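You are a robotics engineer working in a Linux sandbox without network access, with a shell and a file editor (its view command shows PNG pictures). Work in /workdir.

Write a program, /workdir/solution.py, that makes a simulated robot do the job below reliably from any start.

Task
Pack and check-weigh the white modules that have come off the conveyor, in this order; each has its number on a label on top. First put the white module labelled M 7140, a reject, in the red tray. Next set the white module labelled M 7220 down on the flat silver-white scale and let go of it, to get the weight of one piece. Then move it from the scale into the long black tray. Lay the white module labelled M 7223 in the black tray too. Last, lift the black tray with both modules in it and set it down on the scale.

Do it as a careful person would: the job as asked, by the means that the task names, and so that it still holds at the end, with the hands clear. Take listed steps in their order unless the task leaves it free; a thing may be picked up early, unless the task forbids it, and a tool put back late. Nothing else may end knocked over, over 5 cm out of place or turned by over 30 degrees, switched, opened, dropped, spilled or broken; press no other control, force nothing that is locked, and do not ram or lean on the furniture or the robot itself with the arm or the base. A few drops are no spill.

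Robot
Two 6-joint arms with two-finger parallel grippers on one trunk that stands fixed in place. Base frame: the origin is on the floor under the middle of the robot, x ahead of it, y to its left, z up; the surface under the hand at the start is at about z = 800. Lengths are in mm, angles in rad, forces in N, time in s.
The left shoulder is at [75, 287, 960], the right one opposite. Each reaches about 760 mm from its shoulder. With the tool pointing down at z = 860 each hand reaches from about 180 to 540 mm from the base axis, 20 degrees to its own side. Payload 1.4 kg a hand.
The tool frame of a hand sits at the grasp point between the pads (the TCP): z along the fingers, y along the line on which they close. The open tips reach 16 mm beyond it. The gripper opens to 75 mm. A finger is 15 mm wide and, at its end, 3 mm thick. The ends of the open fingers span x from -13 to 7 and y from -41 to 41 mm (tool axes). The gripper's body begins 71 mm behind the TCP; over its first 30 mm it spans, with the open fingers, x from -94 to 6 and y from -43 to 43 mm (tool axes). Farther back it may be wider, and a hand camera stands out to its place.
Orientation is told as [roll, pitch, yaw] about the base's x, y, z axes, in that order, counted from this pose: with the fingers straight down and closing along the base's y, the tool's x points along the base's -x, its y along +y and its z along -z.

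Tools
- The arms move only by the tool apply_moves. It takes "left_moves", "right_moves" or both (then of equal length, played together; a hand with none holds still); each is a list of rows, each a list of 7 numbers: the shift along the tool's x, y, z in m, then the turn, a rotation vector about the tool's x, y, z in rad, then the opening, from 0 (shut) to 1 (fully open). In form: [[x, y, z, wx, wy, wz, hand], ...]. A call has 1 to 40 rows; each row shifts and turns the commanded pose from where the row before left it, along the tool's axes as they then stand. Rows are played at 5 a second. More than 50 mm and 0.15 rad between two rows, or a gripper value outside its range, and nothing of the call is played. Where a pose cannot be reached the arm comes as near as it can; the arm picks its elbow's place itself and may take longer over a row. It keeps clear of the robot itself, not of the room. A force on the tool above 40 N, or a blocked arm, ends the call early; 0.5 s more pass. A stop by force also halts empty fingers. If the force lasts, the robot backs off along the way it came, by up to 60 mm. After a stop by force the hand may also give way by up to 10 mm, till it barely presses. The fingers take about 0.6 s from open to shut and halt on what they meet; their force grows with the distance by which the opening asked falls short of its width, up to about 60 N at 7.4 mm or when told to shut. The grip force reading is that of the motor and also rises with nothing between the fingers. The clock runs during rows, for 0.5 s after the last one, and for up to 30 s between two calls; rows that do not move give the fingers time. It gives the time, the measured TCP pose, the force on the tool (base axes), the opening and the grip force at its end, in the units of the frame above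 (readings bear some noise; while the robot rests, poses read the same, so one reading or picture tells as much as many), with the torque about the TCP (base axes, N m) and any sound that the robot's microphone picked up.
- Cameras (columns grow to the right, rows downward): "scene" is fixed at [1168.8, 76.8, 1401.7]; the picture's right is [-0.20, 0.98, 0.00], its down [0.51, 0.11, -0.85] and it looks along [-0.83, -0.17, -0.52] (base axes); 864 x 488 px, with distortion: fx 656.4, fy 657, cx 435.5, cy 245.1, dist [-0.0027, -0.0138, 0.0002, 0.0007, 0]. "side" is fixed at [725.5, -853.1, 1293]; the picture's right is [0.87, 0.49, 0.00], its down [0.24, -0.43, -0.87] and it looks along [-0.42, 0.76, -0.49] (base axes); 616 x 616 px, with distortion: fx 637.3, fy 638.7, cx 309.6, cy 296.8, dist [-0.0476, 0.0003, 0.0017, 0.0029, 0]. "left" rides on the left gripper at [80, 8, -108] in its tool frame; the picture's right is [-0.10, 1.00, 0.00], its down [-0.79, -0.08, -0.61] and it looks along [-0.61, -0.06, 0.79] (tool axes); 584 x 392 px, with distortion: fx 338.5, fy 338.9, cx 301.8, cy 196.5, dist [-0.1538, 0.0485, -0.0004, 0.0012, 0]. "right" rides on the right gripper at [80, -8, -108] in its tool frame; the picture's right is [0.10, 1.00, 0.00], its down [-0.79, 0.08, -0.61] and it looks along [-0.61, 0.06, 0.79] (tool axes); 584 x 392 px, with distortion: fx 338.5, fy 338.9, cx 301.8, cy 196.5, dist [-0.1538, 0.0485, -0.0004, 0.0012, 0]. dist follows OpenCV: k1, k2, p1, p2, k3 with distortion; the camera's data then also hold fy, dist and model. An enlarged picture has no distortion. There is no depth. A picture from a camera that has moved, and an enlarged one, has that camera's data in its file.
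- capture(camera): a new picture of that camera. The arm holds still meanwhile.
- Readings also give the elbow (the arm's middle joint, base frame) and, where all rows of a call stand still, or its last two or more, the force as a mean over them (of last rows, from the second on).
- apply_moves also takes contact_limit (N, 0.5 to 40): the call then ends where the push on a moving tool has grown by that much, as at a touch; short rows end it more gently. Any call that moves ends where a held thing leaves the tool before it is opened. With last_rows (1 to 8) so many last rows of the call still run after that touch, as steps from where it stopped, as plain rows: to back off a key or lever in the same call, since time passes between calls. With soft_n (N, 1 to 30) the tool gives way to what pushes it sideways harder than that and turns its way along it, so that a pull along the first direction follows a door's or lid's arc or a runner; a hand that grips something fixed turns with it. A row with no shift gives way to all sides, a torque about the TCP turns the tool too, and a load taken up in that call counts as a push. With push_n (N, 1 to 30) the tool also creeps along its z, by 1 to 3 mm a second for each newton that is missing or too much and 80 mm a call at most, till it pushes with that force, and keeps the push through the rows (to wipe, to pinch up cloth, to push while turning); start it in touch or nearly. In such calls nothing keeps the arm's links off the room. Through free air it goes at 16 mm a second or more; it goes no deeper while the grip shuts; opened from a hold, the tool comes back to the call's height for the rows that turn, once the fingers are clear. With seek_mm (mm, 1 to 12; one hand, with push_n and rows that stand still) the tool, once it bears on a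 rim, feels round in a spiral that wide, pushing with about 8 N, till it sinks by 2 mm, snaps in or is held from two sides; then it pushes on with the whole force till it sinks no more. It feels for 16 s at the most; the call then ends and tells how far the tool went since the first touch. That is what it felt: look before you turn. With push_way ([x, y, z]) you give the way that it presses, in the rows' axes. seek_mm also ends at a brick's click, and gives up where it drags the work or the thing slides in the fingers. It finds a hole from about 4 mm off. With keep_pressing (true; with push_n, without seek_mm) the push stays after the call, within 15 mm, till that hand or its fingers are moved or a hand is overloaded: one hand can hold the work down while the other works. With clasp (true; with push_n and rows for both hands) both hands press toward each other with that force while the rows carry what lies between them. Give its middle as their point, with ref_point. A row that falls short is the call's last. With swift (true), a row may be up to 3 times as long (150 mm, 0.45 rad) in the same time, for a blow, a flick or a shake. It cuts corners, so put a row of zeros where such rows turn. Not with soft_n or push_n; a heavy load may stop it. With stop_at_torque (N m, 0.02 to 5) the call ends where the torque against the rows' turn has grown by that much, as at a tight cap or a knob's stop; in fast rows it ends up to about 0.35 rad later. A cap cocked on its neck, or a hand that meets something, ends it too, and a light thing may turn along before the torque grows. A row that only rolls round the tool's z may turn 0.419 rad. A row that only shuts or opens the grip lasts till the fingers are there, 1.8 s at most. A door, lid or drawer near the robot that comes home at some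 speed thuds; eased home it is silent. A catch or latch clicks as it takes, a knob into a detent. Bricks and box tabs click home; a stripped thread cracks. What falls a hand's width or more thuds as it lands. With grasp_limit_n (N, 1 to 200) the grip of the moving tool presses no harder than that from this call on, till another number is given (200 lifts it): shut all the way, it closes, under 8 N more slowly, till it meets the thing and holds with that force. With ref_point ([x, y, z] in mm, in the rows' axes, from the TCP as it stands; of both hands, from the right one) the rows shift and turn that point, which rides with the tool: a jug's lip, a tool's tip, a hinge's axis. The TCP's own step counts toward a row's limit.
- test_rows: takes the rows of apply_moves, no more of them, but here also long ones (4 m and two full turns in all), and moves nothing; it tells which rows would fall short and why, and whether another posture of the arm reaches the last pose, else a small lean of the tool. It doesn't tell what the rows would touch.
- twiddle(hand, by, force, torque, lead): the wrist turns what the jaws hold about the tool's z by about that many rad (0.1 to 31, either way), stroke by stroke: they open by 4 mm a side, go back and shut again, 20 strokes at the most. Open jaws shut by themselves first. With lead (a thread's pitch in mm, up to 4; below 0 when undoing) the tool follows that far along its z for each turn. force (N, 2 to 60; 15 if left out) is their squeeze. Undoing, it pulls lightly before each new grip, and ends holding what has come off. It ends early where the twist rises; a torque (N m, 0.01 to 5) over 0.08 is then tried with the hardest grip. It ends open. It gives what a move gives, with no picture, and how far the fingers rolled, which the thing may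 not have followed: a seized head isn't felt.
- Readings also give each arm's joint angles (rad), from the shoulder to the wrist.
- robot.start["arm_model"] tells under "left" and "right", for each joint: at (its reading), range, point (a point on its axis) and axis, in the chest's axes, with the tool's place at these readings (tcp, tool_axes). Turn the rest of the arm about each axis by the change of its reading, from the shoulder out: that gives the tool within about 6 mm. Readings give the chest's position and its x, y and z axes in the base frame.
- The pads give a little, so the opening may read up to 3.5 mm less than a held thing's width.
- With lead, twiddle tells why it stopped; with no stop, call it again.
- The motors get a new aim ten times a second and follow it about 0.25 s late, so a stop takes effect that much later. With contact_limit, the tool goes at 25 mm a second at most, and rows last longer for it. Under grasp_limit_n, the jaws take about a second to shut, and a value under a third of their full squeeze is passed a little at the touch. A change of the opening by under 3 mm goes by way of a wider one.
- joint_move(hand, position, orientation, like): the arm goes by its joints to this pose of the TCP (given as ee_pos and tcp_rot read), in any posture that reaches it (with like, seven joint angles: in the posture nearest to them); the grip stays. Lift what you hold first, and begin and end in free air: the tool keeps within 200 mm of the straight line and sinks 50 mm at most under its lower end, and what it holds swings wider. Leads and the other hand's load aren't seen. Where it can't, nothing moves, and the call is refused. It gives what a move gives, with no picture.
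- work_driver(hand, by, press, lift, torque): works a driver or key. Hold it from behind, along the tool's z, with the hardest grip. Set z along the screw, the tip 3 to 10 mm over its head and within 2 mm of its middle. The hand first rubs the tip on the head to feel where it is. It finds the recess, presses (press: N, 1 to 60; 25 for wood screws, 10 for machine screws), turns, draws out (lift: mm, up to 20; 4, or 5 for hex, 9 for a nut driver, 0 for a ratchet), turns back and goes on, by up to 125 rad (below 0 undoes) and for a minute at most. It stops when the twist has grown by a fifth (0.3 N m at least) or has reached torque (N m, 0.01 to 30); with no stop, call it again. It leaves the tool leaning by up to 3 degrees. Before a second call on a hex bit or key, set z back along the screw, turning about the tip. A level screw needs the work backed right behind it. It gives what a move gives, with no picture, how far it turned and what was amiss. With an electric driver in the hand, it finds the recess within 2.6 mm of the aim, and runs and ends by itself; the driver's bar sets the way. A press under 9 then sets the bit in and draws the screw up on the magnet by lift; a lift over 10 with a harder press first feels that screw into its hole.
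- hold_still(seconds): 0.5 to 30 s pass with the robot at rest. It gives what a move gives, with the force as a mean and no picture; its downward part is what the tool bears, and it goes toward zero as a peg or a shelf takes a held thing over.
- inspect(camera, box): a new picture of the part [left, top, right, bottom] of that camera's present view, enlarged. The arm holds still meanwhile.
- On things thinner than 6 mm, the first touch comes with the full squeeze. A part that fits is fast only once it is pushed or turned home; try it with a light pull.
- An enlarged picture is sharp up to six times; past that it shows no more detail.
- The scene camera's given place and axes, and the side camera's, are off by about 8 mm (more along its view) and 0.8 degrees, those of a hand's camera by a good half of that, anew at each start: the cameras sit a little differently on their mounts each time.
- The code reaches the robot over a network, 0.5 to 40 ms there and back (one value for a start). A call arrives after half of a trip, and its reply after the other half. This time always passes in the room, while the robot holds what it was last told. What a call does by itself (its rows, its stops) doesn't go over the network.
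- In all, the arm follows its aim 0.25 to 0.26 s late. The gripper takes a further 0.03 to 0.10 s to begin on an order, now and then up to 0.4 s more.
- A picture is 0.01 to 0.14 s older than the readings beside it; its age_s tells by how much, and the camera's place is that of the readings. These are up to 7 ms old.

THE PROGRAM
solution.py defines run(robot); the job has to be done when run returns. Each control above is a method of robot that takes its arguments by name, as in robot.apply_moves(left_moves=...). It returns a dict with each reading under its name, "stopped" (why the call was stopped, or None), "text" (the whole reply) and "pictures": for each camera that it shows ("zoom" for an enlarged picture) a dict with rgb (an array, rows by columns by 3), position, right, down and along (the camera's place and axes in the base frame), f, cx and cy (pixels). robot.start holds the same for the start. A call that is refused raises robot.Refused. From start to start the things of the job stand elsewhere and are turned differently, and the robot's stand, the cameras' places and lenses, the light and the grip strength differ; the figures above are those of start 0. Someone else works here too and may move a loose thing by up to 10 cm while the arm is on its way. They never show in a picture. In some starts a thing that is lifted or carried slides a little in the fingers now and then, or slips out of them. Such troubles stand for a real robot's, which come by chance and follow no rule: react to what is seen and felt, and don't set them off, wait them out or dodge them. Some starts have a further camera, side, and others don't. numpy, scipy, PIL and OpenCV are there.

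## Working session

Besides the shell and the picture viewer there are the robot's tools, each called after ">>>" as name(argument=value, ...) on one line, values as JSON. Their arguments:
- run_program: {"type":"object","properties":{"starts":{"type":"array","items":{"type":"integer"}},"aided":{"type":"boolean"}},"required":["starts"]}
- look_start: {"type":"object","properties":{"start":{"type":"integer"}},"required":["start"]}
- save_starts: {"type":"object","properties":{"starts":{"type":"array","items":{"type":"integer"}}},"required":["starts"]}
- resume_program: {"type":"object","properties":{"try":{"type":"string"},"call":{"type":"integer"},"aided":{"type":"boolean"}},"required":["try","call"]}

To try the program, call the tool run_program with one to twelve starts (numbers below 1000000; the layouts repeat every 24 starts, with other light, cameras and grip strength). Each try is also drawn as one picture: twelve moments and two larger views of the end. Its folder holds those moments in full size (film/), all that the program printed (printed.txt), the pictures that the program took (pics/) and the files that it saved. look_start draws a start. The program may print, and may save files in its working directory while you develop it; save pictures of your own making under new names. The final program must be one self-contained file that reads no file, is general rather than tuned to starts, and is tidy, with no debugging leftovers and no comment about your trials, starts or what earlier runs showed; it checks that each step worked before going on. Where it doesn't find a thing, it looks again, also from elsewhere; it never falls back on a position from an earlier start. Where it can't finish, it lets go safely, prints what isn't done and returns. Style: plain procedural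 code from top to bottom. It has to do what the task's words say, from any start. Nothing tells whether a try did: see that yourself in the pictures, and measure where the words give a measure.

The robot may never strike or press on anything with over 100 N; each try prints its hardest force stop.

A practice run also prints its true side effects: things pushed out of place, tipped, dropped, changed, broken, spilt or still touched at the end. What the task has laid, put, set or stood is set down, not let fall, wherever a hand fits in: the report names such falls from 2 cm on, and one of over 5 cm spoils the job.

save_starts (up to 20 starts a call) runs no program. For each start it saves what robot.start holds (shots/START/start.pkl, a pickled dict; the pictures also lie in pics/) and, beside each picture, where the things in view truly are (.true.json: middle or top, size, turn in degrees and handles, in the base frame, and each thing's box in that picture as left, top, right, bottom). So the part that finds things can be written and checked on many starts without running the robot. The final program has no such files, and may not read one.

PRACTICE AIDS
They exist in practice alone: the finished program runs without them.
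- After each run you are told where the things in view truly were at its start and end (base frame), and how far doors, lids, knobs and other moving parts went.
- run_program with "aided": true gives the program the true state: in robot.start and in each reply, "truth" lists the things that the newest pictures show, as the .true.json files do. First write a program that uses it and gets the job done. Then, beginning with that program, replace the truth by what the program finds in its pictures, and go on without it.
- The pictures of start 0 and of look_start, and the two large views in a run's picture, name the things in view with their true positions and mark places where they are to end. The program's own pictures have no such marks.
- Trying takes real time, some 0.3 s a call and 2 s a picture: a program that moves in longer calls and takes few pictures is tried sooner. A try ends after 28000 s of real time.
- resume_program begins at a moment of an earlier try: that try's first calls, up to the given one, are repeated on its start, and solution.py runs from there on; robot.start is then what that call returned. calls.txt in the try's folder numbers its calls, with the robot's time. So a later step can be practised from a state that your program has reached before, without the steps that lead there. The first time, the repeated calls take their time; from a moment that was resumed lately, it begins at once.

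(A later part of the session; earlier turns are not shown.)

```bash
cd /workdir; cat src/p2_vision.py
```

```text
# ---------------------------------------------------------------- pictures

def make_view(picture):
    """A picture without distortion, with its camera and a mask of the usable pixels."""
    rgb = picture["rgb"]
    height, width = rgb.shape[:2]
    K = np.array([[picture["f"], 0, picture["cx"]],
                  [0, picture.get("fy", picture["f"]), picture["cy"]], [0, 0, 1]])
    usable = np.ones((height, width), np.float32)
    if "dist" in picture:
        pad = int(0.06 * width)
        wider = K + [[0, 0, pad], [0, 0, pad], [0, 0, 0]]
        mx, my = cv2.initUndistortRectifyMap(K, np.array(picture["dist"], float), None, wider,
                                             (width + 2 * pad, height + 2 * pad), cv2.CV_32FC1)
        rgb = cv2.remap(rgb, mx, my, cv2.INTER_CUBIC, borderMode=cv2.BORDER_REPLICATE)
        usable = ((mx > 2) & (mx < width - 3) & (my > 2) & (my < height - 3)).astype(np.float32)
        K = wider
    return dict(rgb=rgb.astype(np.float32), usable=usable, K=K, p=np.array(picture["position"], float),
                R=nearest_rotation([picture["right"], picture["down"], picture["along"]]))


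def project(view, points):
    seen = (np.asarray(points, float) - view["p"]) @ view["R"].T @ view["K"].T
    return seen[..., :2] / np.maximum(seen[..., 2:], 1)


def pixels_per_mm(view, point):
    return view["K"][0, 0] / max((point - view["p"]) @ view["R"][2], 60)


def pixel_size(view, R, t):
    """The mm that one pixel covers along the x and the y of a face."""
    return 1 / np.linalg.norm(project(view, t + R.T[:2]) - project(view, t), axis=1).clip(0.1)


def hide(view, points, margin=5):
    """Mark what lies behind a convex body as not usable."""
    depth = (np.asarray(points) - view["p"]) @ view["R"][2]
    if depth.max() < 20:
        return
    points = points + np.outer(np.maximum(20 - depth, 0), view["R"][2])
    outline = cv2.convexHull(project(view, points).astype(np.int32))
    cv2.fillConvexPoly(view["usable"], outline, 0)
    cv2.polylines(view["usable"], [outline], True, 0, 2 * margin)


def flatten(view, image, R, centre, half, step):
    """The image as seen squarely on a plane: columns along its x, rows along its y."""
    n = np.round(np.array(half) / step).astype(int)
    corner = centre - step * (R[:, :2] @ n) - view["p"]
    H = view["K"] @ view["R"] @ np.c_[R[:, :2] * step, corner]
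    return cv2.warpPerspective(image, H, (2 * int(n[0]) + 1, 2 * int(n[1]) + 1),
                               flags=cv2.INTER_LINEAR | cv2.WARP_INVERSE_MAP)


def sample(image, at):
    at = np.clip(at, -9999, 9999).astype(np.float32)
    return cv2.remap(image, at[..., 0], at[..., 1], cv2.INTER_LINEAR)


def contrast(view, kind):
    """Two channels in which the edges of this kind of thing show; the first one gives their sign."""
    r, g, b = cv2.split(cv2.GaussianBlur(view["rgb"], (0, 0), 0.6) + 20)
    if kind == "red":
        return cv2.merge([np.log((g + b) / (2 * r) + 0.5), 0 * r])
    if kind == "black":
        light = np.where(r > 1.6 * g, 275, np.maximum(r, g))
        return cv2.merge([np.log(np.minimum(light, np.percentile(light[view["usable"] > 0], 85)) + 50), 0 * r])
    if kind == "fingers":
        return cv2.merge([np.log(np.maximum(r, g)), 0 * r])
    return cv2.merge([np.log(r + g + b), 2 * np.log(g / r)])


# ---------------------------------------------------------------- fitting a shape to a picture

def edge_points(view, shape, R, t, fine):
    """Points on the edges in view, their pixels, their normals in the picture and their signs."""
    eye = R.T @ (view["p"] - t)
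    sharp = fine and norm(np.subtract(*project(view, np.array([[28, 0, 30], [32, 0, 30]]) @ R.T + t))) > 4
    lines = [(a, b, sign) for a, b, face, sign in shape["lines"] + (shape["fine"] if sharp else [])
             if np.dot(eye - a, face) > 0.2 * norm(eye - a)]
    hull = shape["hull"]
    if len(hull):
        order = cv2.convexHull(project(view, hull @ R.T + t).astype(np.float32), clockwise=True,
                               returnPoints=False).ravel()
        lines += [(a, b, shape["sign"]) for a, b in zip(hull[order], hull[np.roll(order, -1)])
                  if fine or not shape["fine"] or max(a[2], b[2]) > 5]
    a, b, sign = (np.array(column, float) for column in zip(*lines))
    count = np.round(np.linalg.norm(b - a, axis=1) / shape["gap"]).astype(int)
    line = np.repeat(np.arange(len(a)), count)
    share = (np.arange(len(line)) - np.repeat(np.cumsum(count) - count, count) + 0.5) / count[line]
    points = a[line] + (b - a)[line] * share[:, None]
    pixels = project(view, points @ R.T + t)
    way = project(view, (points + 0.01 * (b - a)[line]) @ R.T + t) - pixels
    way /= np.linalg.norm(way, axis=1)[:, None] + 1e-9
    return points, pixels, np.c_[-way[:, 1], way[:, 0]], sign[line]


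def find_edges(view, image, pixels, normals, signs, reach, scale, rim):
    """Offsets and strengths of the edges met along each normal, and which points are in view.

    An edge with a stronger one up to rim mm beyond it is the inner side of a rim and does not count.
    """
    blur, rim = max(0.7, reach / 12), int(rim * scale)
    reach += rim
    steps = np.arange(-reach - 2, reach + 3)
    at = pixels[:, None] + steps[None, :, None] * normals[:, None]
    aside = normals[:, None, ::-1] * [1, -1] * max(1, 0.6 * scale)
    profile = sum(sample(image, at + k * aside) for k in (-1, 0, 1)) / 3
    profile = cv2.GaussianBlur(profile, (2 * int(2 * blur) + 1, 1), blur - 0.3)
    usable = sample(view["usable"], at) > 0.99
    slope = (profile[:, 2:] - profile[:, :-2]) * blur / 1.4
    slope = np.where(signs[:, None] == 0, np.linalg.norm(slope, axis=2), slope[..., 0] * signs[:, None])
    if rim:
        slope = cv2.morphologyEx(np.maximum(slope, 0), cv2.MORPH_TOPHAT, np.ones((1, 2 * int(4 + 2 * blur) - 1)))
    before, here, after = slope[:, :-2], slope[:, 1:-1], slope[:, 2:]
    peak = (here >= before) & (here > after) & (here > 0.004) & usable[:, 4:] & usable[:, :-4]
    beyond = cv2.dilate(here * peak, np.uint8([[0] + [1] * rim]), anchor=(0, 0)) if rim else 0
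    peak &= beyond < 0.5 * here
    offset = steps[2:-2] + 0.5 * (before - after) / np.minimum(before - 2 * here + after, -1e-6)
    seen = usable[:, reach] & usable[:, reach + 4]
    return offset, np.where(peak & seen[:, None], here, 0), seen


def fit(view, image, shape, R, t, prior, widths):
    """Draw a pose onto the edges of the picture, looking ever less far (mm) for them.

    prior is (R, t, spread along and about its axes). The result's "score" is the
    share of the visible edge that was met, "seen" the share of the edge that is visible.
    """
    prior_R, prior_t, spread = prior
    axes = np.kron(np.eye(2), prior_R)
    stiffness = axes / np.array(spread, float) ** 2 @ axes.T
    for width in widths:
        scale = pixels_per_mm(view, t)
        reach = int(max(3, width * scale + 0.5))
        points, pixels, normals, signs = edge_points(view, shape, R, t, width <= 2)
        offset, slope, seen = find_edges(view, image, pixels, normals, signs, reach, scale, shape["rim"])
        if seen.sum() < 12:
            return dict(R=R, t=t, score=0.0, seen=0.0, play=np.linalg.inv(stiffness))
        strength = slope / (slope + shape["firm"])
        moved, rows = np.zeros(len(points)), np.arange(len(points))
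        for share in (0.7, 0.5, 0.4, 0.3, 0.25, 0.2):
            miss = offset - moved[:, None]
            closeness = 1 / (1 + (miss / max(0.8, share * reach)) ** 2)
            best = (strength * closeness).argmax(1)
            weight = (strength * closeness ** 2)[rows, best] / max(3, 0.7 * reach) ** 2
            levers = points @ R.T
            local = (levers + t - view["p"]) @ view["R"].T
            depth = np.maximum(local[:, 2:], 1)
            pull = np.c_[normals, -(normals * local[:, :2] / depth).sum(1)] * view["K"][0, 0] / depth @ view["R"]
            J = np.c_[pull, np.cross(levers, pull)]
            drift = np.r_[t - prior_t, rotvec(R @ prior_R.T)]
            play = np.linalg.inv(J.T @ (J * weight[:, None]) + stiffness)
            step = play @ (J.T @ (weight * miss[rows, best]) - stiffness @ drift)
            t, R = t + step[:3], rot(step[3:]) @ R
            moved = ((project(view, points @ R.T + t) - pixels) * normals).sum(1)
    met = (strength * np.exp(-0.5 * ((offset - moved[:, None]) / max(1.2, 0.7 * scale)) ** 2)).max(1)
    return dict(R=R, t=t, score=float(met[seen].mean()), seen=float(seen.mean()), play=play)


# ---------------------------------------------------------------- searching for a shape

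def peaks(scores, yaws, centre, step, count, apart):
    """The best places in a stack of score maps (one for each yaw) as (score, place, yaw)."""
    best, which = scores.max(0), scores.argmax(0)
    middle = (np.array(best.shape[::-1]) - 1) / 2
    found = []
    for _ in range(count):
        _, score, _, (column, row) = cv2.minMaxLoc(best)
        shift = step * (np.array([column, row]) - middle)
        found.append((score, centre + np.r_[shift, 0], yaws[which[row, column]]))
        cv2.circle(best, (column, row), int(apart / step), -9, -1)
    return found


def search_outline(view, kind, centre, half, yaws, count):
    """Places on a level surface where the outline of a tray or of the scale may be."""
    shape, step = SHAPES[kind], 3.0
    a, b = shape["half"]
    n, pad = np.round(np.array(half) / step).astype(int), int(np.hypot(a, b) / step) + 2
    image = cv2.GaussianBlur(contrast(view, kind), (0, 0), max(0.5, pixels_per_mm(view, centre)))
    ys, xs = np.mgrid[-n[1] - pad:n[1] + pad + 1, -n[0] - pad:n[0] + pad + 1] * step
    layers = []
    for z in (shape["height"] - 2, 2 if shape["sign"] else 12):
        plane = (np.eye(3), centre + z * UP, (n + pad) * step, step)
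        level = cv2.GaussianBlur(flatten(view, image, *plane), (0, 0), 1.0)
        usable = cv2.erode(flatten(view, view["usable"], *plane), np.ones((5, 5))) > 0.99
        gx, gy = cv2.Sobel(level, cv2.CV_32F, 1, 0) / 8, cv2.Sobel(level, cv2.CV_32F, 0, 1) / 8
        if shape["sign"]:
            gx, gy = gx[..., :1], gy[..., :1]
        layers.append((gx, gy, np.sqrt((gx ** 2 + gy ** 2).sum(2)) + 1e-6, usable))
    away = np.dstack([xs + centre[0] - view["p"][0], ys + centre[1] - view["p"][1]])
    marks = [(x, y, side) for side, (nx, ny) in enumerate([(1, 0), (0, 1), (-1, 0), (0, -1)])
             for s in np.arange(12 - (b if nx else a), (b if nx else a) - 8, 9)
             for x, y in [(nx * a + abs(ny) * s, ny * b + abs(nx) * s)]]
    if kind == "scale":
        marks += [(-86 + 9.5 * cos(k * pi / 2), -55 + 9.5 * sin(k * pi / 2), k) for k in range(4)] * 3
        marks += [(x, y, 0) for x in (-98, -74) for y in range(-24, 25, 12)]
    scores = np.zeros((len(yaws), 2 * n[1] + 1, 2 * n[0] + 1), np.float32)
    for score, yaw in zip(scores, yaws):
        evidence = []
        for side in range(4):
            nx, ny = cos(yaw + side * pi / 2), sin(yaw + side * pi / 2)
            maps = []
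            for gx, gy, size, usable in layers:
                along = gx * nx + gy * ny
                along = np.maximum(along[..., 0], 0) if shape["sign"] else np.linalg.norm(along, axis=2)
                maps.append(np.where(usable, (along / size) ** 6 * size / (size + 2.5 * shape["firm"]), 0.2))
            evidence.append(np.where(away @ [nx, ny] > 0, *maps))
        for x, y, side in marks:
            column, row = np.round(turn(yaw)[:2, :2] @ [x, y] / step).astype(int) + pad
            score += evidence[side][row:row + score.shape[0], column:column + score.shape[1]] / len(marks)
    return peaks(scores, yaws, centre, step, count, 30)


def print_pattern(yaw, step, border):
    """Brightness of a module's lid, and of the darker ground within border of it, with its mask."""
    n = int((60 + border) / step)
    ys, xs = np.mgrid[-3 * n - 1:3 * n + 2, -3 * n - 1:3 * n + 2] * step / 3
    x, y = cos(yaw) * xs + sin(yaw) * ys, cos(yaw) * ys - sin(yaw) * xs
    outside = np.maximum(np.abs(x) - 49, np.abs(y) - 30)
    light = np.where(outside > 0, 0.7, 1.0)
    for x0, x1, y0, y1, darkness in PRINT:
        light[(x > x0) & (x < x1) & (y > y0) & (y < y1)] = 1 - darkness * (0.5 if border > 0 else 1)
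    light = cv2.GaussianBlur(np.where(outside < border, light, 0.7 if border > 0 else 1), (0, 0), 2.5)
    return light[1::3, 1::3].astype(np.float32), (outside[1::3, 1::3] < border).astype(np.float32)


def search_lid(view, centre, half, yaws, count, level=np.eye(3), border=-4):
    """Places where a module may stand on a plane through centre, told by its print."""
    step = 2.5 if border > 0 else 2.0
    pad = int((60 + border) / step)
    plane = (level, centre + 30 * level[:, 2], (np.round(np.array(half) / step) + pad) * step, step)
    grey = cv2.GaussianBlur(view["rgb"].mean(2), (0, 0), max(0.3, 0.8 * pixels_per_mm(view, centre)))
    usable = (flatten(view, view["usable"], *plane) > 0.99).astype(np.float32)
    light = flatten(view, grey, *plane) / 255 * usable
    scores = []
    for yaw in yaws:
        pattern, mask = print_pattern(yaw, step, border)
        pattern = (pattern - np.average(pattern, weights=mask)) * mask
        area, total, squares, ink, overlap = (
            cv2.matchTemplate(image, kernel, cv2.TM_CCORR) for image, kernel in
            [(usable, mask), (light, mask), (light ** 2, mask), (usable, pattern), (light, pattern)])
        mean = total / np.maximum(area, 1)
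        variance = np.maximum(squares - total * mean, 0) + mask.sum() * 0.02 ** 2
        scores.append((overlap - ink * mean) / np.sqrt(variance) / norm(pattern))
    return [(score, centre + level @ (place - centre), yaw)
            for score, place, yaw in peaks(np.array(scores), yaws, centre, step, count, 40)]


def likeness(view, kind, R, t):
    """How well the face of a fitted shape looks as that of its kind does, from 0 to 1."""
    a, b = SHAPES[kind]["half"]
    step = 2.0
    plane = (R, t + SHAPES[kind]["height"] * R[:, 2], (a + 24, b + 24), step)
    smooth = cv2.GaussianBlur(view["rgb"], (0, 0), max(0.3, 0.8 * pixels_per_mm(view, t)))
    face = flatten(view, smooth, *plane) + 1
    usable = flatten(view, view["usable"], *plane) > 0.99
    grey = face.mean(2)
    y, x = (np.indices(grey.shape).T - (np.array(grey.shape) - 1) / 2).T * step
    outside = np.maximum(np.abs(x) - a, np.abs(y) - b)
    inner, around = usable & (outside < -6), usable & (outside > 8)
    if inner.sum() < 100 or around.sum() < 50:
        return 0.0
    if kind == "red":
        return min(1.0, 2 * np.mean(face[inner][:, 0] > 1.4 * face[inner][:, 1]))
    if kind == "black":
        light, ground = face[..., :2].max(2)[inner], np.percentile(grey[around], 80)
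        return min(1.0, 1.7 * np.sum(light < 0.8 * ground) / (np.sum(light < 1.2 * ground) + 1))
    if kind == "module":
        ink = np.zeros_like(grey)
        for x0, x1, y0, y1, darkness in PRINT:
            ink[(x > x0) & (x < x1) & (y > y0) & (y < y1)] = darkness
        blur_x, blur_y = np.hypot(0.8, 0.5 * pixel_size(view, R, t + 30 * R[:, 2]))
        ink, light = (cv2.GaussianBlur(image, (0, 0), blur_x + more, sigmaY=blur_y + more)
                      for image, more in ((ink, 0.3), (grey, 0)))
        white = np.percentile(light[inner], 70) / np.percentile(grey[around], 50)
        ink, light = ink[inner], (light / np.where(inner, light, 1).max(0))[inner]
        match = -np.mean((ink - ink.mean()) * (light - light.mean())) / (ink.std() + 1e-6) / (light.std() + 0.005)
        return float(np.clip(match / 0.7, 0, 1) * np.clip((white - 0.4) / 0.3, 0, 1))
    pan = inner & (x > -65)
    rough = np.abs(cv2.Laplacian(cv2.GaussianBlur(np.log(grey), (0, 0), 1), cv2.CV_32F))
    plain = np.mean(rough[pan] < 0.012) * np.mean(grey[pan] > 0.45 * np.median(grey[around])) if pan.sum() > 600 else 0.7
    spot = np.hypot(x + 86, y + 55)
    button = 0.6
    if usable[spot < 18].all():
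        button = np.clip(3 * (1 - np.median(grey[spot < 9]) / np.median(grey[(spot > 12) & (spot < 18)])), 0, 1)
    return float(min(1.0, plain / 0.8) * (0.5 + 0.5 * button))


def read_number(view, R, t):
    """The four digits on a module's label, or None where they are not clear."""
    plane = (R * [1, -1, -1], t + R @ [-12.95, -11.3, 30.3], (12.4, 6), 5.2 / 26)
    pixel = pixel_size(view, *plane[:2])
    if pixel.max() > 1.6 or flatten(view, view["usable"], *plane)[12:-12, 8:-8].min() < 0.99:
        return None
    ink = -flatten(view, view["rgb"].mean(2), *plane)
    blur_x, blur_y = 4 + 10 * pixel
    matches = []
    for strokes in DIGITS:
        points = np.array([[4.6 + 1.85 * int(x), 33.5 - 3 * int(y)] for x, y in strokes.split()])
        drawn = cv2.polylines(np.zeros((164, 104), np.float32), [np.int32(4 * points + 2)], False, 1, 23)
        drawn = cv2.GaussianBlur(drawn, (0, 0), blur_x, sigmaY=blur_y)[2::4, 2::4]
        match = cv2.matchTemplate(ink, drawn, cv2.TM_CCOEFF_NORMED)
        matches.append([cv2.dilate(match, np.ones((3, 3)))[:, 26 * k:26 * k + 21] for k in range(4)])
    matches = np.array(matches).reshape(10, 4, -1)
    best = matches[:, :, matches.max(0).sum(0).argmax()]
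    ranked = np.sort(best, axis=0)
    if ranked[-1].min() < 0.72 or (ranked[-1] - ranked[-2]).min() < 0.04:
        return None
    return "".join(map(str, best.argmax(0)))


def rate(view, image, kind, R, t, prior, widths):
    """Fit a shape and give the result a "rating" from 0 to 1."""
    found = fit(view, image, SHAPES[kind], R, t, prior, widths)
    found["rating"] = found["score"] * found["seen"] ** 0.3
    if found["rating"] > 0.1:
        found["rating"] *= likeness(view, kind, found["R"], found["t"])
    return found


def settle(view, kind, starts, spread, count=2):
    """Fits from these poses, best first. The best few are shaken where they have play, to get them off wrong edges."""
    image = contrast(view, kind)
    widths = (7, 4, 2, 1) if kind == "module" else (16, 9, 5, 2.5)
    fits = [(rate(view, image, kind, R, t, (R, t, spread), widths), (R, t, spread)) for R, t in starts]
    fits.sort(key=lambda pair: -pair[0]["rating"])
    results = []
    for best, prior in fits:
        if count and all(norm(best["t"] - other["t"]) > 5 for other in results):
            count -= 1
            axes = np.kron(np.eye(2), prior[0])
            sizes = np.minimum(2 * np.array(spread), [1.4 * widths[1]] * 3 + [0.05] * 3)
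            for k in (4, 3, 2, 0, 1, 4, 2):
                way = axes.T @ best["play"] @ axes[:, k]
                way = axes @ way / max(abs(way[k]) / sizes[k], np.abs(way / sizes).max() / 2)
                tries = [rate(view, image, kind, rot(step[3:]) @ best["R"], best["t"] + step[:3], prior, widths[1:])
                         for step in (way, -way)]
                best = max([best] + tries, key=lambda found: found["rating"])
        results.append(best)
    return sorted(results, key=lambda found: -found["rating"])
```

```bash
cd /workdir; cat src/p3_arm.py src/p4_look.py
```

```text
# ---------------------------------------------------------------- what the arms can reach

def arm_model(start, hand):
    model = start["arm_model"][hand]
    moving = [k for k, (low, high) in enumerate(model["range"]) if high > low]
    chest, axes = np.array(start["chest position"]), np.array(start["chest axes"]).T
    at, limits, points, ways = (np.array(model[key], float)[moving] for key in ("at", "range", "point", "axis"))
    limits += [0.1, -0.1]
    limits[2, 1] = min(limits[2, 1], 2.5)  # the elbow stays a little bent
    ways = ways @ axes.T / np.linalg.norm(ways, axis=1)[:, None]
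    return dict(at=at, limits=limits, points=chest + points @ axes.T, ways=ways,
                tool=(chest + axes @ model["tcp"], axes @ nearest_rotation(model["tool_axes"]).T))


def reaches(arm, tool):
    """Whether there are joint angles within the limits that give this pose."""
    p, R = tool
    bearing = atan2(*(p - arm["points"][0])[1::-1])
    roll = wrap(yaw_of(R @ DOWN) - bearing)
    q = np.array([bearing * arm["ways"][0, 2], 0.9, 1.7, 0.8, pi / 2, roll * np.sign(arm["ways"][5, 2])])
    for _ in range(16):
        q = np.clip(q, *arm["limits"].T)
        frame, points, ways = (np.zeros(3), np.eye(3)), [], []
        for point, way, angle in zip(arm["points"], arm["ways"], q - arm["at"]):
            points.append(frame[0] + frame[1] @ point)
            ways.append(frame[1] @ way)
            S = rot(way * angle)
            frame = combine(frame, (point - S @ point, S))
        place, axes = combine(frame, arm["tool"])
        miss = np.r_[p - place, 200 * rotvec(R @ axes.T)]
        if norm(miss) < 1:
            return True
        J = np.c_[np.cross(ways, place - np.array(points)), 200 * np.array(ways)]
        step = np.linalg.solve(J @ J.T + 100 * np.eye(6), J @ miss)
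        q = q + step * min(1, 0.5 / np.abs(step).max())
    return False


def can_reach(job, hand, *tools, spare=0):
    """Whether a hand reaches these poses and has some mm to spare beyond them."""
    arm = job.arms[hand]
    outward = [(p - arm["points"][0]) * [1, 1, 0] for p, _ in tools]
    return all(reaches(arm, (p + spare * way / norm(way), job.level[hand].T @ R))
               for (p, R), way in zip(tools, outward))


# ---------------------------------------------------------------- moving the arms

def pose(job, hand):
    """The pose of a hand, its axes set right by the level thing that its camera saw last."""
    return np.array(job.reading[hand + "_ee_pos"]), job.level[hand] @ tool_rot(*job.reading[hand + "_tcp_rot"])


def play(job, hand, rows):
    for first in range(0, len(rows), 40):
        moves = [[float(value) for value in row] + [job.opening[hand]] for row in rows[first:first + 40]]
        job.reading = job.robot.apply_moves(**{hand + "_moves": moves})
        if job.reading["stopped"]:
            raise Setback(job.reading["stopped"])


def set_fingers(job, hand, opening):
    job.opening[hand] = opening
    play(job, hand, [np.zeros(6)] * 4)
    return job.reading[hand + "_grip_width"]


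def go(job, hand, *goals, pace=30):
    """Move through these poses, gently, by at most pace mm a row. The wrist never turns past the rear."""
    p, R = pose(job, hand)
    rows = []
    for goal in goals:
        start, shift = p, goal[0] - p
        yaw, last_yaw = yaw_of(R @ DOWN), yaw_of(goal[1] @ DOWN)
        lean = turn(-yaw) @ R
        change = rotvec(lean.T @ turn(-last_yaw) @ goal[1])
        count = int(pi / 2 * max(norm(shift), 300 * (abs(last_yaw - yaw) + norm(change))) / pace) + 1
        for share in (1 - np.cos(np.arange(1, count + 1) * pi / count)) / 2:
            q, S = start + share * shift, turn(yaw + share * (last_yaw - yaw)) @ lean @ rot(share * change)
            rows.append(np.r_[R.T @ job.level[hand] @ (q - p) / 1000, rotvec(R.T @ S)])
            p, R = q, S
    play(job, hand, rows)


def arrive(job, hand, goal, within=4, pace=30):
    """Go to a pose in free air and make up for what the soft joints leave undone."""
    for _ in range(4):
        p, R = pose(job, hand)
        if max(norm(goal[0] - p), 130 * norm(rotvec(R.T @ goal[1]))) < within:
            break
        go(job, hand, goal, pace=pace)


def travel(job, hand, goal):
    """Take the empty hand to a pose, above everything on the table."""
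    p, R = here = pose(job, hand)
    way = []
    if norm(goal[0] - p) > 60 or norm(rotvec(R.T @ goal[1])) > 0.3:
        way = [backed(tool, (TABLE + 125 - tool[0][2]) / -tool[1][2, 2])
               for tool in (here, goal) if tool[0][2] < TABLE + 115]
    go(job, hand, *way, goal)
    arrive(job, hand, goal, within=8)


def park(job, hand):
    rest = np.array([260, 380 if hand == "left" else -380, TABLE + 220]), DOWN
    if norm(pose(job, hand)[0] - rest[0]) > 30:
        travel(job, hand, rest)


def take_turn(job, hand):
    """One arm works at a time; the other one waits at its side."""
    if job.hand != hand:
        park(job, job.hand)
        job.hand = hand


def touch_down(job, hand, goal, beyond):
    """Lower the hand till something bears it, and tell how far above the goal that was."""
    go(job, hand, raised(goal, 6), pace=8)
    short = 0
    while short < 6 and pose(job, hand)[0][2] > goal[0][2] - beyond:
        before = pose(job, hand)
        go(job, hand, raised(before, -4), pace=4)
        short = max(0, short + 3.2 - (before[0][2] - pose(job, hand)[0][2]))
    height = pose(job, hand)[0][2] - goal[0][2]
    go(job, hand, raised(pose(job, hand), short), pace=8)
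    return height


# ---------------------------------------------------------------- the cameras

def camera_mount(start, hand):
    """The axes and place of a hand's camera in the tool frame, set right by the fingers it shows."""
    view = make_view(start["pictures"][hand])
    R = tool_rot(*start[hand + "_tcp_rot"])
    view["R"], view["p"] = view["R"] @ R, R.T @ (view["p"] - start[hand + "_ee_pos"])
    outlines = [finger_outline(side, start[hand + "_grip_width"]) for side in (1, -1)]
    shape = dict(hull=[], fine=[], gap=2, firm=0.03, rim=0,
                 lines=[(a, b, (1, 0, 0), 1) for points in outlines for a, b in zip(points, points[1:])])
    image, prior = contrast(view, "fingers"), (np.eye(3), np.zeros(3), [8, 8, 8, 1e-4, 1e-4, 1e-4])
    fits = [fit(view, image, shape, np.eye(3), np.array([x, y, z], float), prior, (5, 2, 1, 1))
            for x in (-8, 0, 8) for y in (-3, 3) for z in (-10, 0, 10)]
    best = max(fits, key=lambda found: found["score"])
    return view["R"], view["p"] - (best["t"] if best["score"] > 0.4 else 0)


def take_view(job, camera, box=None):
    """A new view; in that of a hand's camera the gripper is masked."""
    reply = job.robot.inspect(camera=camera, box=box) if box else job.robot.capture(camera=camera)
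    view = make_view(reply["pictures"]["zoom" if box else camera])
    if camera in HANDS:
        p, R = pose(job, camera)
        axes, place = job.mounts[camera]
        if box:
            axes = view["R"] @ tool_rot(*job.reading[camera + "_tcp_rot"])
        view["R"], view["p"] = axes @ R.T, p + R @ place
        opening = job.reading[camera + "_grip_width"]
        parts = [[(x, y, z) for x in (-90, 5) for y in (-46, 46) for z in (-54, -75)]]
        for side in (1, -1):
            root = [(x, side * (opening / 2 + y), -58) for x in (-50, 0) for y in (0, 16)]
            parts.append(np.r_[finger_outline(side, opening), root])
        for part in parts:
            hide(view, np.array(part) @ R.T + p, 4)
    return view


def search(view, kind, centre, half, yaws, heights, count):
    """Poses from which a fit is worth starting, on level planes at these heights above centre."""
    places = [hit for height in heights for hit in (
        search_lid(view, centre + height * UP, half, yaws, count) if kind == "module"
        else search_outline(view, kind, centre + height * UP, half, yaws, count))]
    return [(turn(yaw), place) for _, place, yaw in places]


def with_twins(kind, starts):
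    return [(R @ turn(twin), t) for R, t in starts for twin in SHAPES[kind]["twins"]]


def all_yaws(kind):
    return np.arange(0, SHAPES[kind]["period"], radians({"module": 10, "black": 4}.get(kind, 6)))


# ---------------------------------------------------------------- finding things from afar

def remember(job, name, frame):
    """Keep the pose of a thing; what is packed in the black tray goes along with it."""
    if name == "black" and name in job.things:
        if abs(yaw_of(job.things[name][1].T @ frame[1])) > pi / 2:
            frame = frame[0], frame[1] @ turn(pi)
        for label, local in job.packed.items():
            job.things[label] = combine(frame, local)
    job.things[name] = frame
    return frame


def close_up(job, camera, view, kind, t):
    """An enlarged view of the thing that seems to be at t, or None if that is out of sight."""
    pad = int(0.06 * view["rgb"].shape[1] / 1.12)
    size = np.array(view["rgb"].shape[1::-1]) - 2 * pad
    middle = project(view, t + 15 * UP) - pad
    half = (np.hypot(*SHAPES[kind]["half"]) + 35) * pixels_per_mm(view, t) * np.array([1, 0.85])
    low, high = np.maximum(middle - half, 0), np.minimum(middle + half, size)
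    if (high - low < half).any():
        return None
    return take_view(job, camera, [int(value) for value in np.r_[low, high]])


def spot(job, camera, names):
    """Look over the whole table with one camera; notes and gives those of the things that it shows."""
    view, spotted = take_view(job, camera), set()
    centre, half = np.array([520, 0, TABLE]), (250, 620)
    spread = [20, 20, 10, 0.05, 0.05, 0.3] if camera in HANDS else [20, 20, 8, 0.015, 0.015, 0.3]
    for kind in sorted({kind_of(name) for name in names}):
        if kind == "module":
            hits = search_lid(view, centre, half, all_yaws(kind), 14, border=7)
        else:
            hits = search_outline(view, kind, centre, half, all_yaws(kind), 6)
        starts = with_twins(kind, [(turn(yaw), place) for _, place, yaw in hits])
        tried, best = [], 0.4
        for rough in settle(view, kind, starts, spread, 0):
            if len(tried) == (6 if kind == "module" else 3) or rough["rating"] < 0.4 * best - 0.1:
                break
            if any(norm(rough["t"] - t) < 50 for t in tried) or (kind != "module" and rough["rating"] < best - 0.2):
                continue
            tried.append(rough["t"])
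            close = close_up(job, camera, view, kind, rough["t"])
            if close is None:
                continue
            starts = [(rough["R"], rough["t"])] + search(close, kind, rough["t"], (24, 24), all_yaws(kind), [0], 2)
            found = settle(close, kind, with_twins(kind, starts), spread)[0]
            name = read_number(close, found["R"], found["t"]) if kind == "module" else kind
            ray = found["t"] - close["p"]
            place = close["p"] + ray * (TABLE - close["p"][2]) / ray[2]
            if name in names and place[0] < 720 and (kind == "module" or found["rating"] > best):
                remember(job, name, (place, turn(yaw_of(found["R"]))))
                spotted.add(name)
                best = best if kind == "module" else found["rating"]
            if all(name in spotted for name in names if kind_of(name) == "module") and kind == "module":
                break
    return spotted


def find(job, names, attempt=0):
    """Find things wherever they are: with the fixed cameras, and with the hands' from several places."""
    outlooks = [(camera, None) for camera in ("scene", "side") if camera in job.robot.start["pictures"]]
    outlooks += [("left" if y > 0 else "right", np.array([x, y, TABLE + 220]))
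                 for x, y in ((340, 150), (340, -150), (340, 380), (340, -380), (450, 60), (450, -300))]
    missing = set(names)
    for camera, place in outlooks[attempt:] + outlooks[:attempt]:
        if place is None:
            park(job, job.hand)
        else:
            take_turn(job, camera)
            travel(job, camera, (place, DOWN))
        missing -= spot(job, camera, missing)
        if not missing:
            return
    raise Setback("cannot find " + ", ".join(sorted(map(title, missing))))


# ---------------------------------------------------------------- measuring things from close by

def note(job, hand, name, found, levels=True):
    """Keep a fitted pose. A thing that stands level shows how the hand truly leans."""
    p = pose(job, hand)[0]
    level = np.eye(3)
    if levels and tilt_of(found["R"]) < radians(12 if name in FLOORS else 8):
        level = turn(yaw_of(found["R"])) @ found["R"].T
    job.level[hand] = level @ job.level[hand]
    return remember(job, name, (p + level @ (found["t"] - p), level @ found["R"]))


def sight_module(job, view, label):
    """The fit of a module, or None. If it has left its last place, it is known only by its label."""
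    t, R = job.things[label]
    spread = [25, 25, 15, 0.1, 0.1, 0.3]
    for stage in range(3):
        if stage == 0:
            starts = [(R, t)] + search(view, "module", t, (30, 30), yaw_of(R) + np.radians([-8, 0, 8]), (-8, 8), 1)
        elif stage == 1:
            starts = search(view, "module", t, (140, 140), all_yaws("module"), (-20, -10, 0, 10, 20), 3)
        else:
            slants = [rot([0.26 * cos(w), 0.26 * sin(w), 0]) for w in np.arange(6) * pi / 3]
            starts = [(slant @ turn(yaw), place) for slant in slants for height in (0, 15) for _, place, yaw
                      in search_lid(view, t + height * UP, (120, 120), all_yaws("module"), 2, slant)]
        for found in settle(view, "module", starts, spread, 3):
            if found["rating"] < 0.35:
                break
            number = read_number(view, found["R"], found["t"])
            if number == label:
                return found
            in_place = norm(found["t"] - t) < 45 and abs(yaw_of(R.T @ found["R"])) < 0.35
            if in_place and found["rating"] > 0.45 and number not in LABELS:
                return found
    return None


def sight_place(job, view, kind, spread, reach, afresh=False):
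    """The fit of a tray or the scale within reach mm of where it was, or None."""
    t, R = job.things[kind]
    view = dict(view, usable=view["usable"].copy())
    for label in LABELS:
        if not job.load or job.load.name not in (label, "black"):
            hide(view, body(label, job.things[label]))
    starts = [(R, t)]
    if reach:
        yaws = yaw_of(R) + np.radians(np.arange(-32, 33, 4))
        starts += search(view, kind, t, (reach, reach), yaws, (-24, -12, 0, 12, 24) if afresh else (0,), 5)
    fits = settle(view, kind, with_twins(kind, starts) if afresh else starts, spread)
    found = max(fits, key=lambda found: found["rating"] - 0.002 * min(norm(found["t"] - t), 20 if afresh else 35))
    return found if found["rating"] > (0.4 if afresh else 0.3) else None


def vantage(job, hand, tool, name):
    """Draw a pose back so far that the near edge of the thing comes into the hand's picture."""
    p, R = tool
    eye, ray = p + R @ job.mounts[hand][1], R @ [-sin(0.26), 0, cos(0.26)]
    ahead = np.cross(R[:, 1], UP) / norm(R[:2, 1])
    top_of_picture = eye + ray * (job.things[name][0][2] - eye[2]) / ray[2]
    return p + ahead * min(0, ((body(name, job.things[name]) - top_of_picture) @ ahead).min()), R


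def lose(job, name):
    """Look for a thing that is not where it was, each time from elsewhere, and begin anew."""
    job.searches[name] = job.searches.get(name, -1) + 1
    find(job, [name], job.searches[name])
    raise Setback(f"{title(name)} was not where it had been")


def outlook(job, name, hands, tool):
    """A hand and a pose from which it sees a tray or the scale, turned like tool if that can be."""
    t, R = job.things[name]
    for hand in hands:
        bearing = atan2(*(t - job.arms[hand]["points"][0])[1::-1])
        facing = bearing + wrap(yaw_of(R) + pi / 2 - bearing, pi if name == "black" else pi / 2)
        tools = [tool] if tool else []
        for p, S in tools + [(t, tool_rot(0, -radians(lean), facing)) for lean in range(0, 50, 8)]:
            place = vantage(job, hand, (np.r_[p[:2], TABLE + 130], S), name)
            if can_reach(job, hand, place):
                return hand, place
    raise Setback(f"{title(name)} is out of reach")


def examine(job, name, first=None, tool=None):
    """Measure a tray or the scale with an empty hand."""
    for _ in range(4):
        before = job.things[name]
        hands = sorted(HANDS, key=lambda hand: (hand != first, norm(before[0] - job.arms[hand]["points"][0])))
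        hand, place = outlook(job, name, hands, tool)
        take_turn(job, hand)
        travel(job, hand, place)
        found = sight_place(job, take_view(job, hand), name, [25, 25, 15, 0.08, 0.08, 0.2], 130, True)
        if found is None:
            lose(job, name)
        moved = note(job, hand, name, found)[0] - before[0]
        if norm(moved[:2]) < 30:
            return
        tool = tool and (tool[0] + moved, tool[1])
    raise Setback(f"{title(name)} keeps moving")


def lies_on(module, place, name):
    """Whether a module lies flat within the floor of a tray or the pan of the scale."""
    _, middle, a, b = FLOORS[name]
    (x, y, _), R = relative(place, module)
    return abs(x - middle) < a - 22 and abs(y) < b - 22 and tilt_of(R) < radians(7)
```

```bash
cd /workdir; cat src/p5_plan.py; cat dev/debug.py
```

```text
# ---------------------------------------------------------------- choosing a hand and a grasp

def berths(job, label, name):
    """The poses, in its own frame, that a tray or the scale has for a module, each with a cost."""
    height, middle = FLOORS[name][:2]
    if name == "red":
        return [((np.array([0, 0, height]), turn(k * pi / 2)), 0) for k in range(4)]
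    if name == "scale":
        return [((np.array([middle, 0, height]), turn(k * pi)), 0) for k in range(2)]
    # The modules lie across the black tray, near its ends, with room for a finger between them.
    taken = [local[0][0] for other, local in job.packed.items() if other != label]
    if taken:
        slots = [(np.clip(taken[0] - np.copysign(150, taken[0]), -95, 95), 0)]
    else:
        side = np.copysign(1, relative(job.things[name], job.things[label])[0][0])
        slots = [(75 * side, 0), (55 * side, 15), (-75 * side, 60)]
    return [((np.array([x, 0, height]), turn(k * pi / 2)), cost) for x, cost in slots for k in (1, -1)]


def plan_move(job, module, place, goals):
    """The hand, the grasp (in the module's frame) and the goal (in place) that strain least, or None."""
    options = []
    for hand, flip, (berth, cost) in product(HANDS, (0, pi), goals):
        shoulder, ends = job.arms[hand]["points"][0], (module, combine(place, berth))
        rolls = [abs(wrap(yaw_of(R) + flip - atan2(*(t - shoulder)[1::-1]))) for t, R in ends]
        cost += 8 * rolls[0] + 14 * rolls[1] + max(norm(t - shoulder) for t, _ in ends) / 20
        for lean, back, spare in product(range(-10, 46, 5), (0, 16, 30), (0, 15)):
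            strain = max(lean, -2 * lean) + 0.1 * max(0, lean - 25) ** 2 + 0.02 * back ** 2 - 2 * spare
            grasp = turn(flip) @ [-back, 0, 22], tool_rot(0, -radians(lean), flip)
            if max(rolls) < 2.1:
                options.append((cost + strain, hand, grasp, berth, spare))
    for _, hand, grasp, berth, spare in sorted(options, key=lambda option: option[0]):
        put, take = combine(combine(place, berth), grasp), combine(module, grasp)
        if (can_reach(job, hand, put, take, raised(put, 50), raised(take, 50), spare=spare)
                and can_reach(job, hand, backed(take, 90), backed(put, 90))):
            return hand, grasp, berth
    return None


def is_free(job, name, frame, gap):
    """Whether a thing could stand there on the table, clear of its edge and of the other things."""
    def footprint(other, where, margin):
        size = 2.0 * (np.array(SHAPES[kind_of(other)]["half"]) + margin)
        return tuple(where[0][:2]), tuple(size), np.degrees(yaw_of(where[1]))

    others = [other for other in job.things if other != name and not (name == "black" and other in job.packed)]
    return body(name, frame)[:, 0].min() > job.front and not any(cv2.rotatedRectangleIntersection(
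        footprint(name, frame, gap), footprint(other, job.things[other], 0))[0] for other in others)


def plan_halfway(job, label, name):
    """A move to a free place in the row of modules from where the module can go on to its goal, or None."""
    place = job.things[name]
    stops = [(np.array([job.front + x, y, TABLE]), turn(atan2(place[0][1] - y, 300)))
             for x in (70, 110) for y in np.arange(*job.row, 30)]
    for stop in sorted(stops, key=lambda stop: norm(stop[0] - (place[0] + job.things[label][0]) / 2)):
        if is_free(job, label, stop, 20) and plan_move(job, stop, place, berths(job, label, name)):
            plan = plan_move(job, job.things[label], stop, [((np.zeros(3), turn(k * pi)), 0) for k in (0, 1)])
            if plan:
                return plan, stop
    raise Setback(f"no hand can take {title(label)} to {title(name)}")


def gap_in_tray(job):
    """The place along the black tray that is between the modules and near the middle of the load."""
    return float(np.clip(0.8 * np.mean([local[0][0] for local in job.packed.values()]), -40, 40))


def plan_carry(job, tray, most):
    """The hand, the pinch on the near rim (in the tray's frame) and the tray's goal (in the scale's), or None."""
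    side = np.copysign(1, invert(tray)[0][1])
    berth = np.array([FLOORS["scale"][1], 0, FLOORS["scale"][0]]), turn(side * pi / 2)
    for lean, hand, flip in product([10, 0] + list(range(15, most + 1, 5)), HANDS, (0, pi)):
        # The fingers point a little into the tray, which makes up for its sag.
        pinch = (np.array([gap_in_tray(job), side * 64.5, 22]),
                 rot([-side * radians(7), 0, 0]) @ tool_rot(0, -radians(lean), flip))
        take, put = combine(tray, pinch), combine(combine(job.things["scale"], berth), pinch)
        if can_reach(job, hand, take, put, raised(take, 55), raised(put, 35), backed(take, 90), backed(put, 70)):
            return hand, pinch, berth
    return None




# ======== practice-only tracing
import pickle as _pk, traceback as _tb, time as _tm
_D = dict(calls=[], truth={}, job=None, n=0, views=[])
_NM = {'reject tray': 'red', 'parts tray': 'black', 'kitchen scale': 'scale', 'radio module': 'module'}
def _r(x, n=0): return np.round(np.asarray(x, float), n).tolist() if n else np.round(np.asarray(x, float)).astype(int).tolist()
def _p(*a): _D['trace'].append(f"[{len(_D['calls'])} t={_D['job'].reading['t'] if _D['job'] else 0:.0f}] " + ' '.join(map(str, a)))
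_print = print
def print(*a):
    _p('###', *a)
    if a[0] != 'done:': _print(len(_D['calls']), *a)
def _case(fn, v, *a): _D['cases'].append((len(_D['calls']), fn, dict(v, rgb=cv2.imencode('.png', v['rgb'].astype(np.uint8))[1], usable=cv2.imencode('.png', v['usable'].astype(np.uint8))[1]), a))
class _Rob:
    def __init__(s, r): s.r = r; s.start = r.start; s.Refused = r.Refused
    def __getattr__(s, n):
        def f(**k):
            r = getattr(s.r, n)(**k)
            q = {a: b for a, b in r.items() if a != 'text'}
            if q.get('pictures'): q['pictures'] = {c: dict(v, rgb=cv2.imencode('.png', v['rgb'])[1].tobytes()) for c, v in q['pictures'].items()}
            _D['calls'].append((n, k, q))
            if r.get('truth'): _D['truth'] = r['truth']
            return r
        return f
def _true(name, t):
    c = [x for x in _D['truth'] if _NM.get(x['name']) == kind_of(name)]
    if not c: return ''
    x = min(c, key=lambda x: norm(np.array(x['centre']) - t)); return f"err {_r(t - np.r_[x['centre'][:2], x['foot_top_z'][0]])}"
def _wrap(name, after=None, before=None):
    g = globals()[name]
    def f(*a, **k):
        if before: before(*a, **k)
        r = g(*a, **k)
        if after: after(r, *a, **k)
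        return r
    globals()[name] = f
def _show(view, kind, f, tag):
    im = np.clip(view['rgb'], 0, 255).astype(np.uint8); im[view['usable'] == 0] //= 2
    if f:
        for p in np.clip(edge_points(view, SHAPES[kind], f['R'], f['t'], True)[1], -9999, 9999): cv2.circle(im, (int(p[0] * 16), int(p[1] * 16)), 16, (0, 230, 0), -1, cv2.LINE_AA, 4)
    cv2.putText(im, f"{len(_D['calls'])} {tag}", (5, 22), 0, .7, (255, 255, 0), 2)
    _D['views'].append((len(_D['calls']), kind, f['rating'] if f else 0, cv2.imencode('.jpg', im[..., ::-1])[1].tobytes()))
def _q(f): return f"r{f['rating']:.2f} s{f['score']:.2f} v{f['seen']:.2f} tilt {_r(np.degrees(rotvec(f['R'] @ turn(-yaw_of(f['R']))))[:2], 1)}" if f else 'NONE'
_wrap('sight_module', lambda r, job, v, l: (_case('module', v, l, job.things[l], r), _show(v, 'module', r, l), _p('module', l, _q(r))))
_wrap('sight_place', lambda r, job, v, kind, *a: (_case('place', v, kind, SimpleNamespace(things=dict(job.things), load=job.load and SimpleNamespace(name=job.load.name)), a, r), _show(v, kind, r, kind), _p('place', kind, _q(r), 'shift', r and _r(r['t'] - job.things[kind][0]))))
_wrap('remember', lambda r, job, n, fr: _p('   ->', n, _r(r[0]), round(np.degrees(yaw_of(r[1]))), _true(n, r[0])))
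_wrap('spot', lambda r, job, c, names: _p('spot', c, sorted(r)))
_wrap('touch_down', lambda r, job, h, g, b: _p('touch', round(r, 1), 'xy', _r((pose(job, h)[0] - g[0])[:2]), 'F', job.reading[h + '_contact_force']))
_wrap('take_hold', lambda r, job, n, *a: _p('hold', n, job.reading[job.hand + '_grip_width'], 'tool in thing', _r(invert(job.load.seat)[0], 1)))
_wrap('view_with_load', lambda r, job: _p('seat', _r(invert(job.load.seat)[0], 1), 'lean', round(np.degrees(tilt_of(job.load.seat[1] @ DOWN)), 1), 'w', job.reading[job.hand + '_grip_width'], 'z', job.reading[job.hand + '_ee_pos'][2]))
_wrap('pick_module', before=lambda job, h, l, g: _p('PICK', l, h, 'lean', round(np.degrees(tilt_of(g[1] @ DOWN))), _r(g[0])))
_wrap('pinch_tray', before=lambda job, h, g: _p('PINCH', h, 'lean', round(np.degrees(tilt_of(g[1] @ DOWN))), _r(g[0])))
_wrap('pull_tray', before=lambda job: _p('PULL'))
_wrap('survey', before=lambda job: _D.update(job=job))
_run = run
def run(robot):
    _D.update(calls=[], views=[], cases=[], trace=[], job=None, truth={})
    try: _run(_Rob(robot))
    except Exception: print(_tb.format_exc())
    finally:
        _pk.dump(dict(start=dict(robot.start), calls=_D['calls'], views=_D['views'], cases=_D['cases']), open('log.pkl', 'wb')); open('trace.txt', 'w').write('\n'.join(_D['trace']) + '\n'); print('END t', _D['job'].reading['t'], 'cpu', round(_tm.process_time()))
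```

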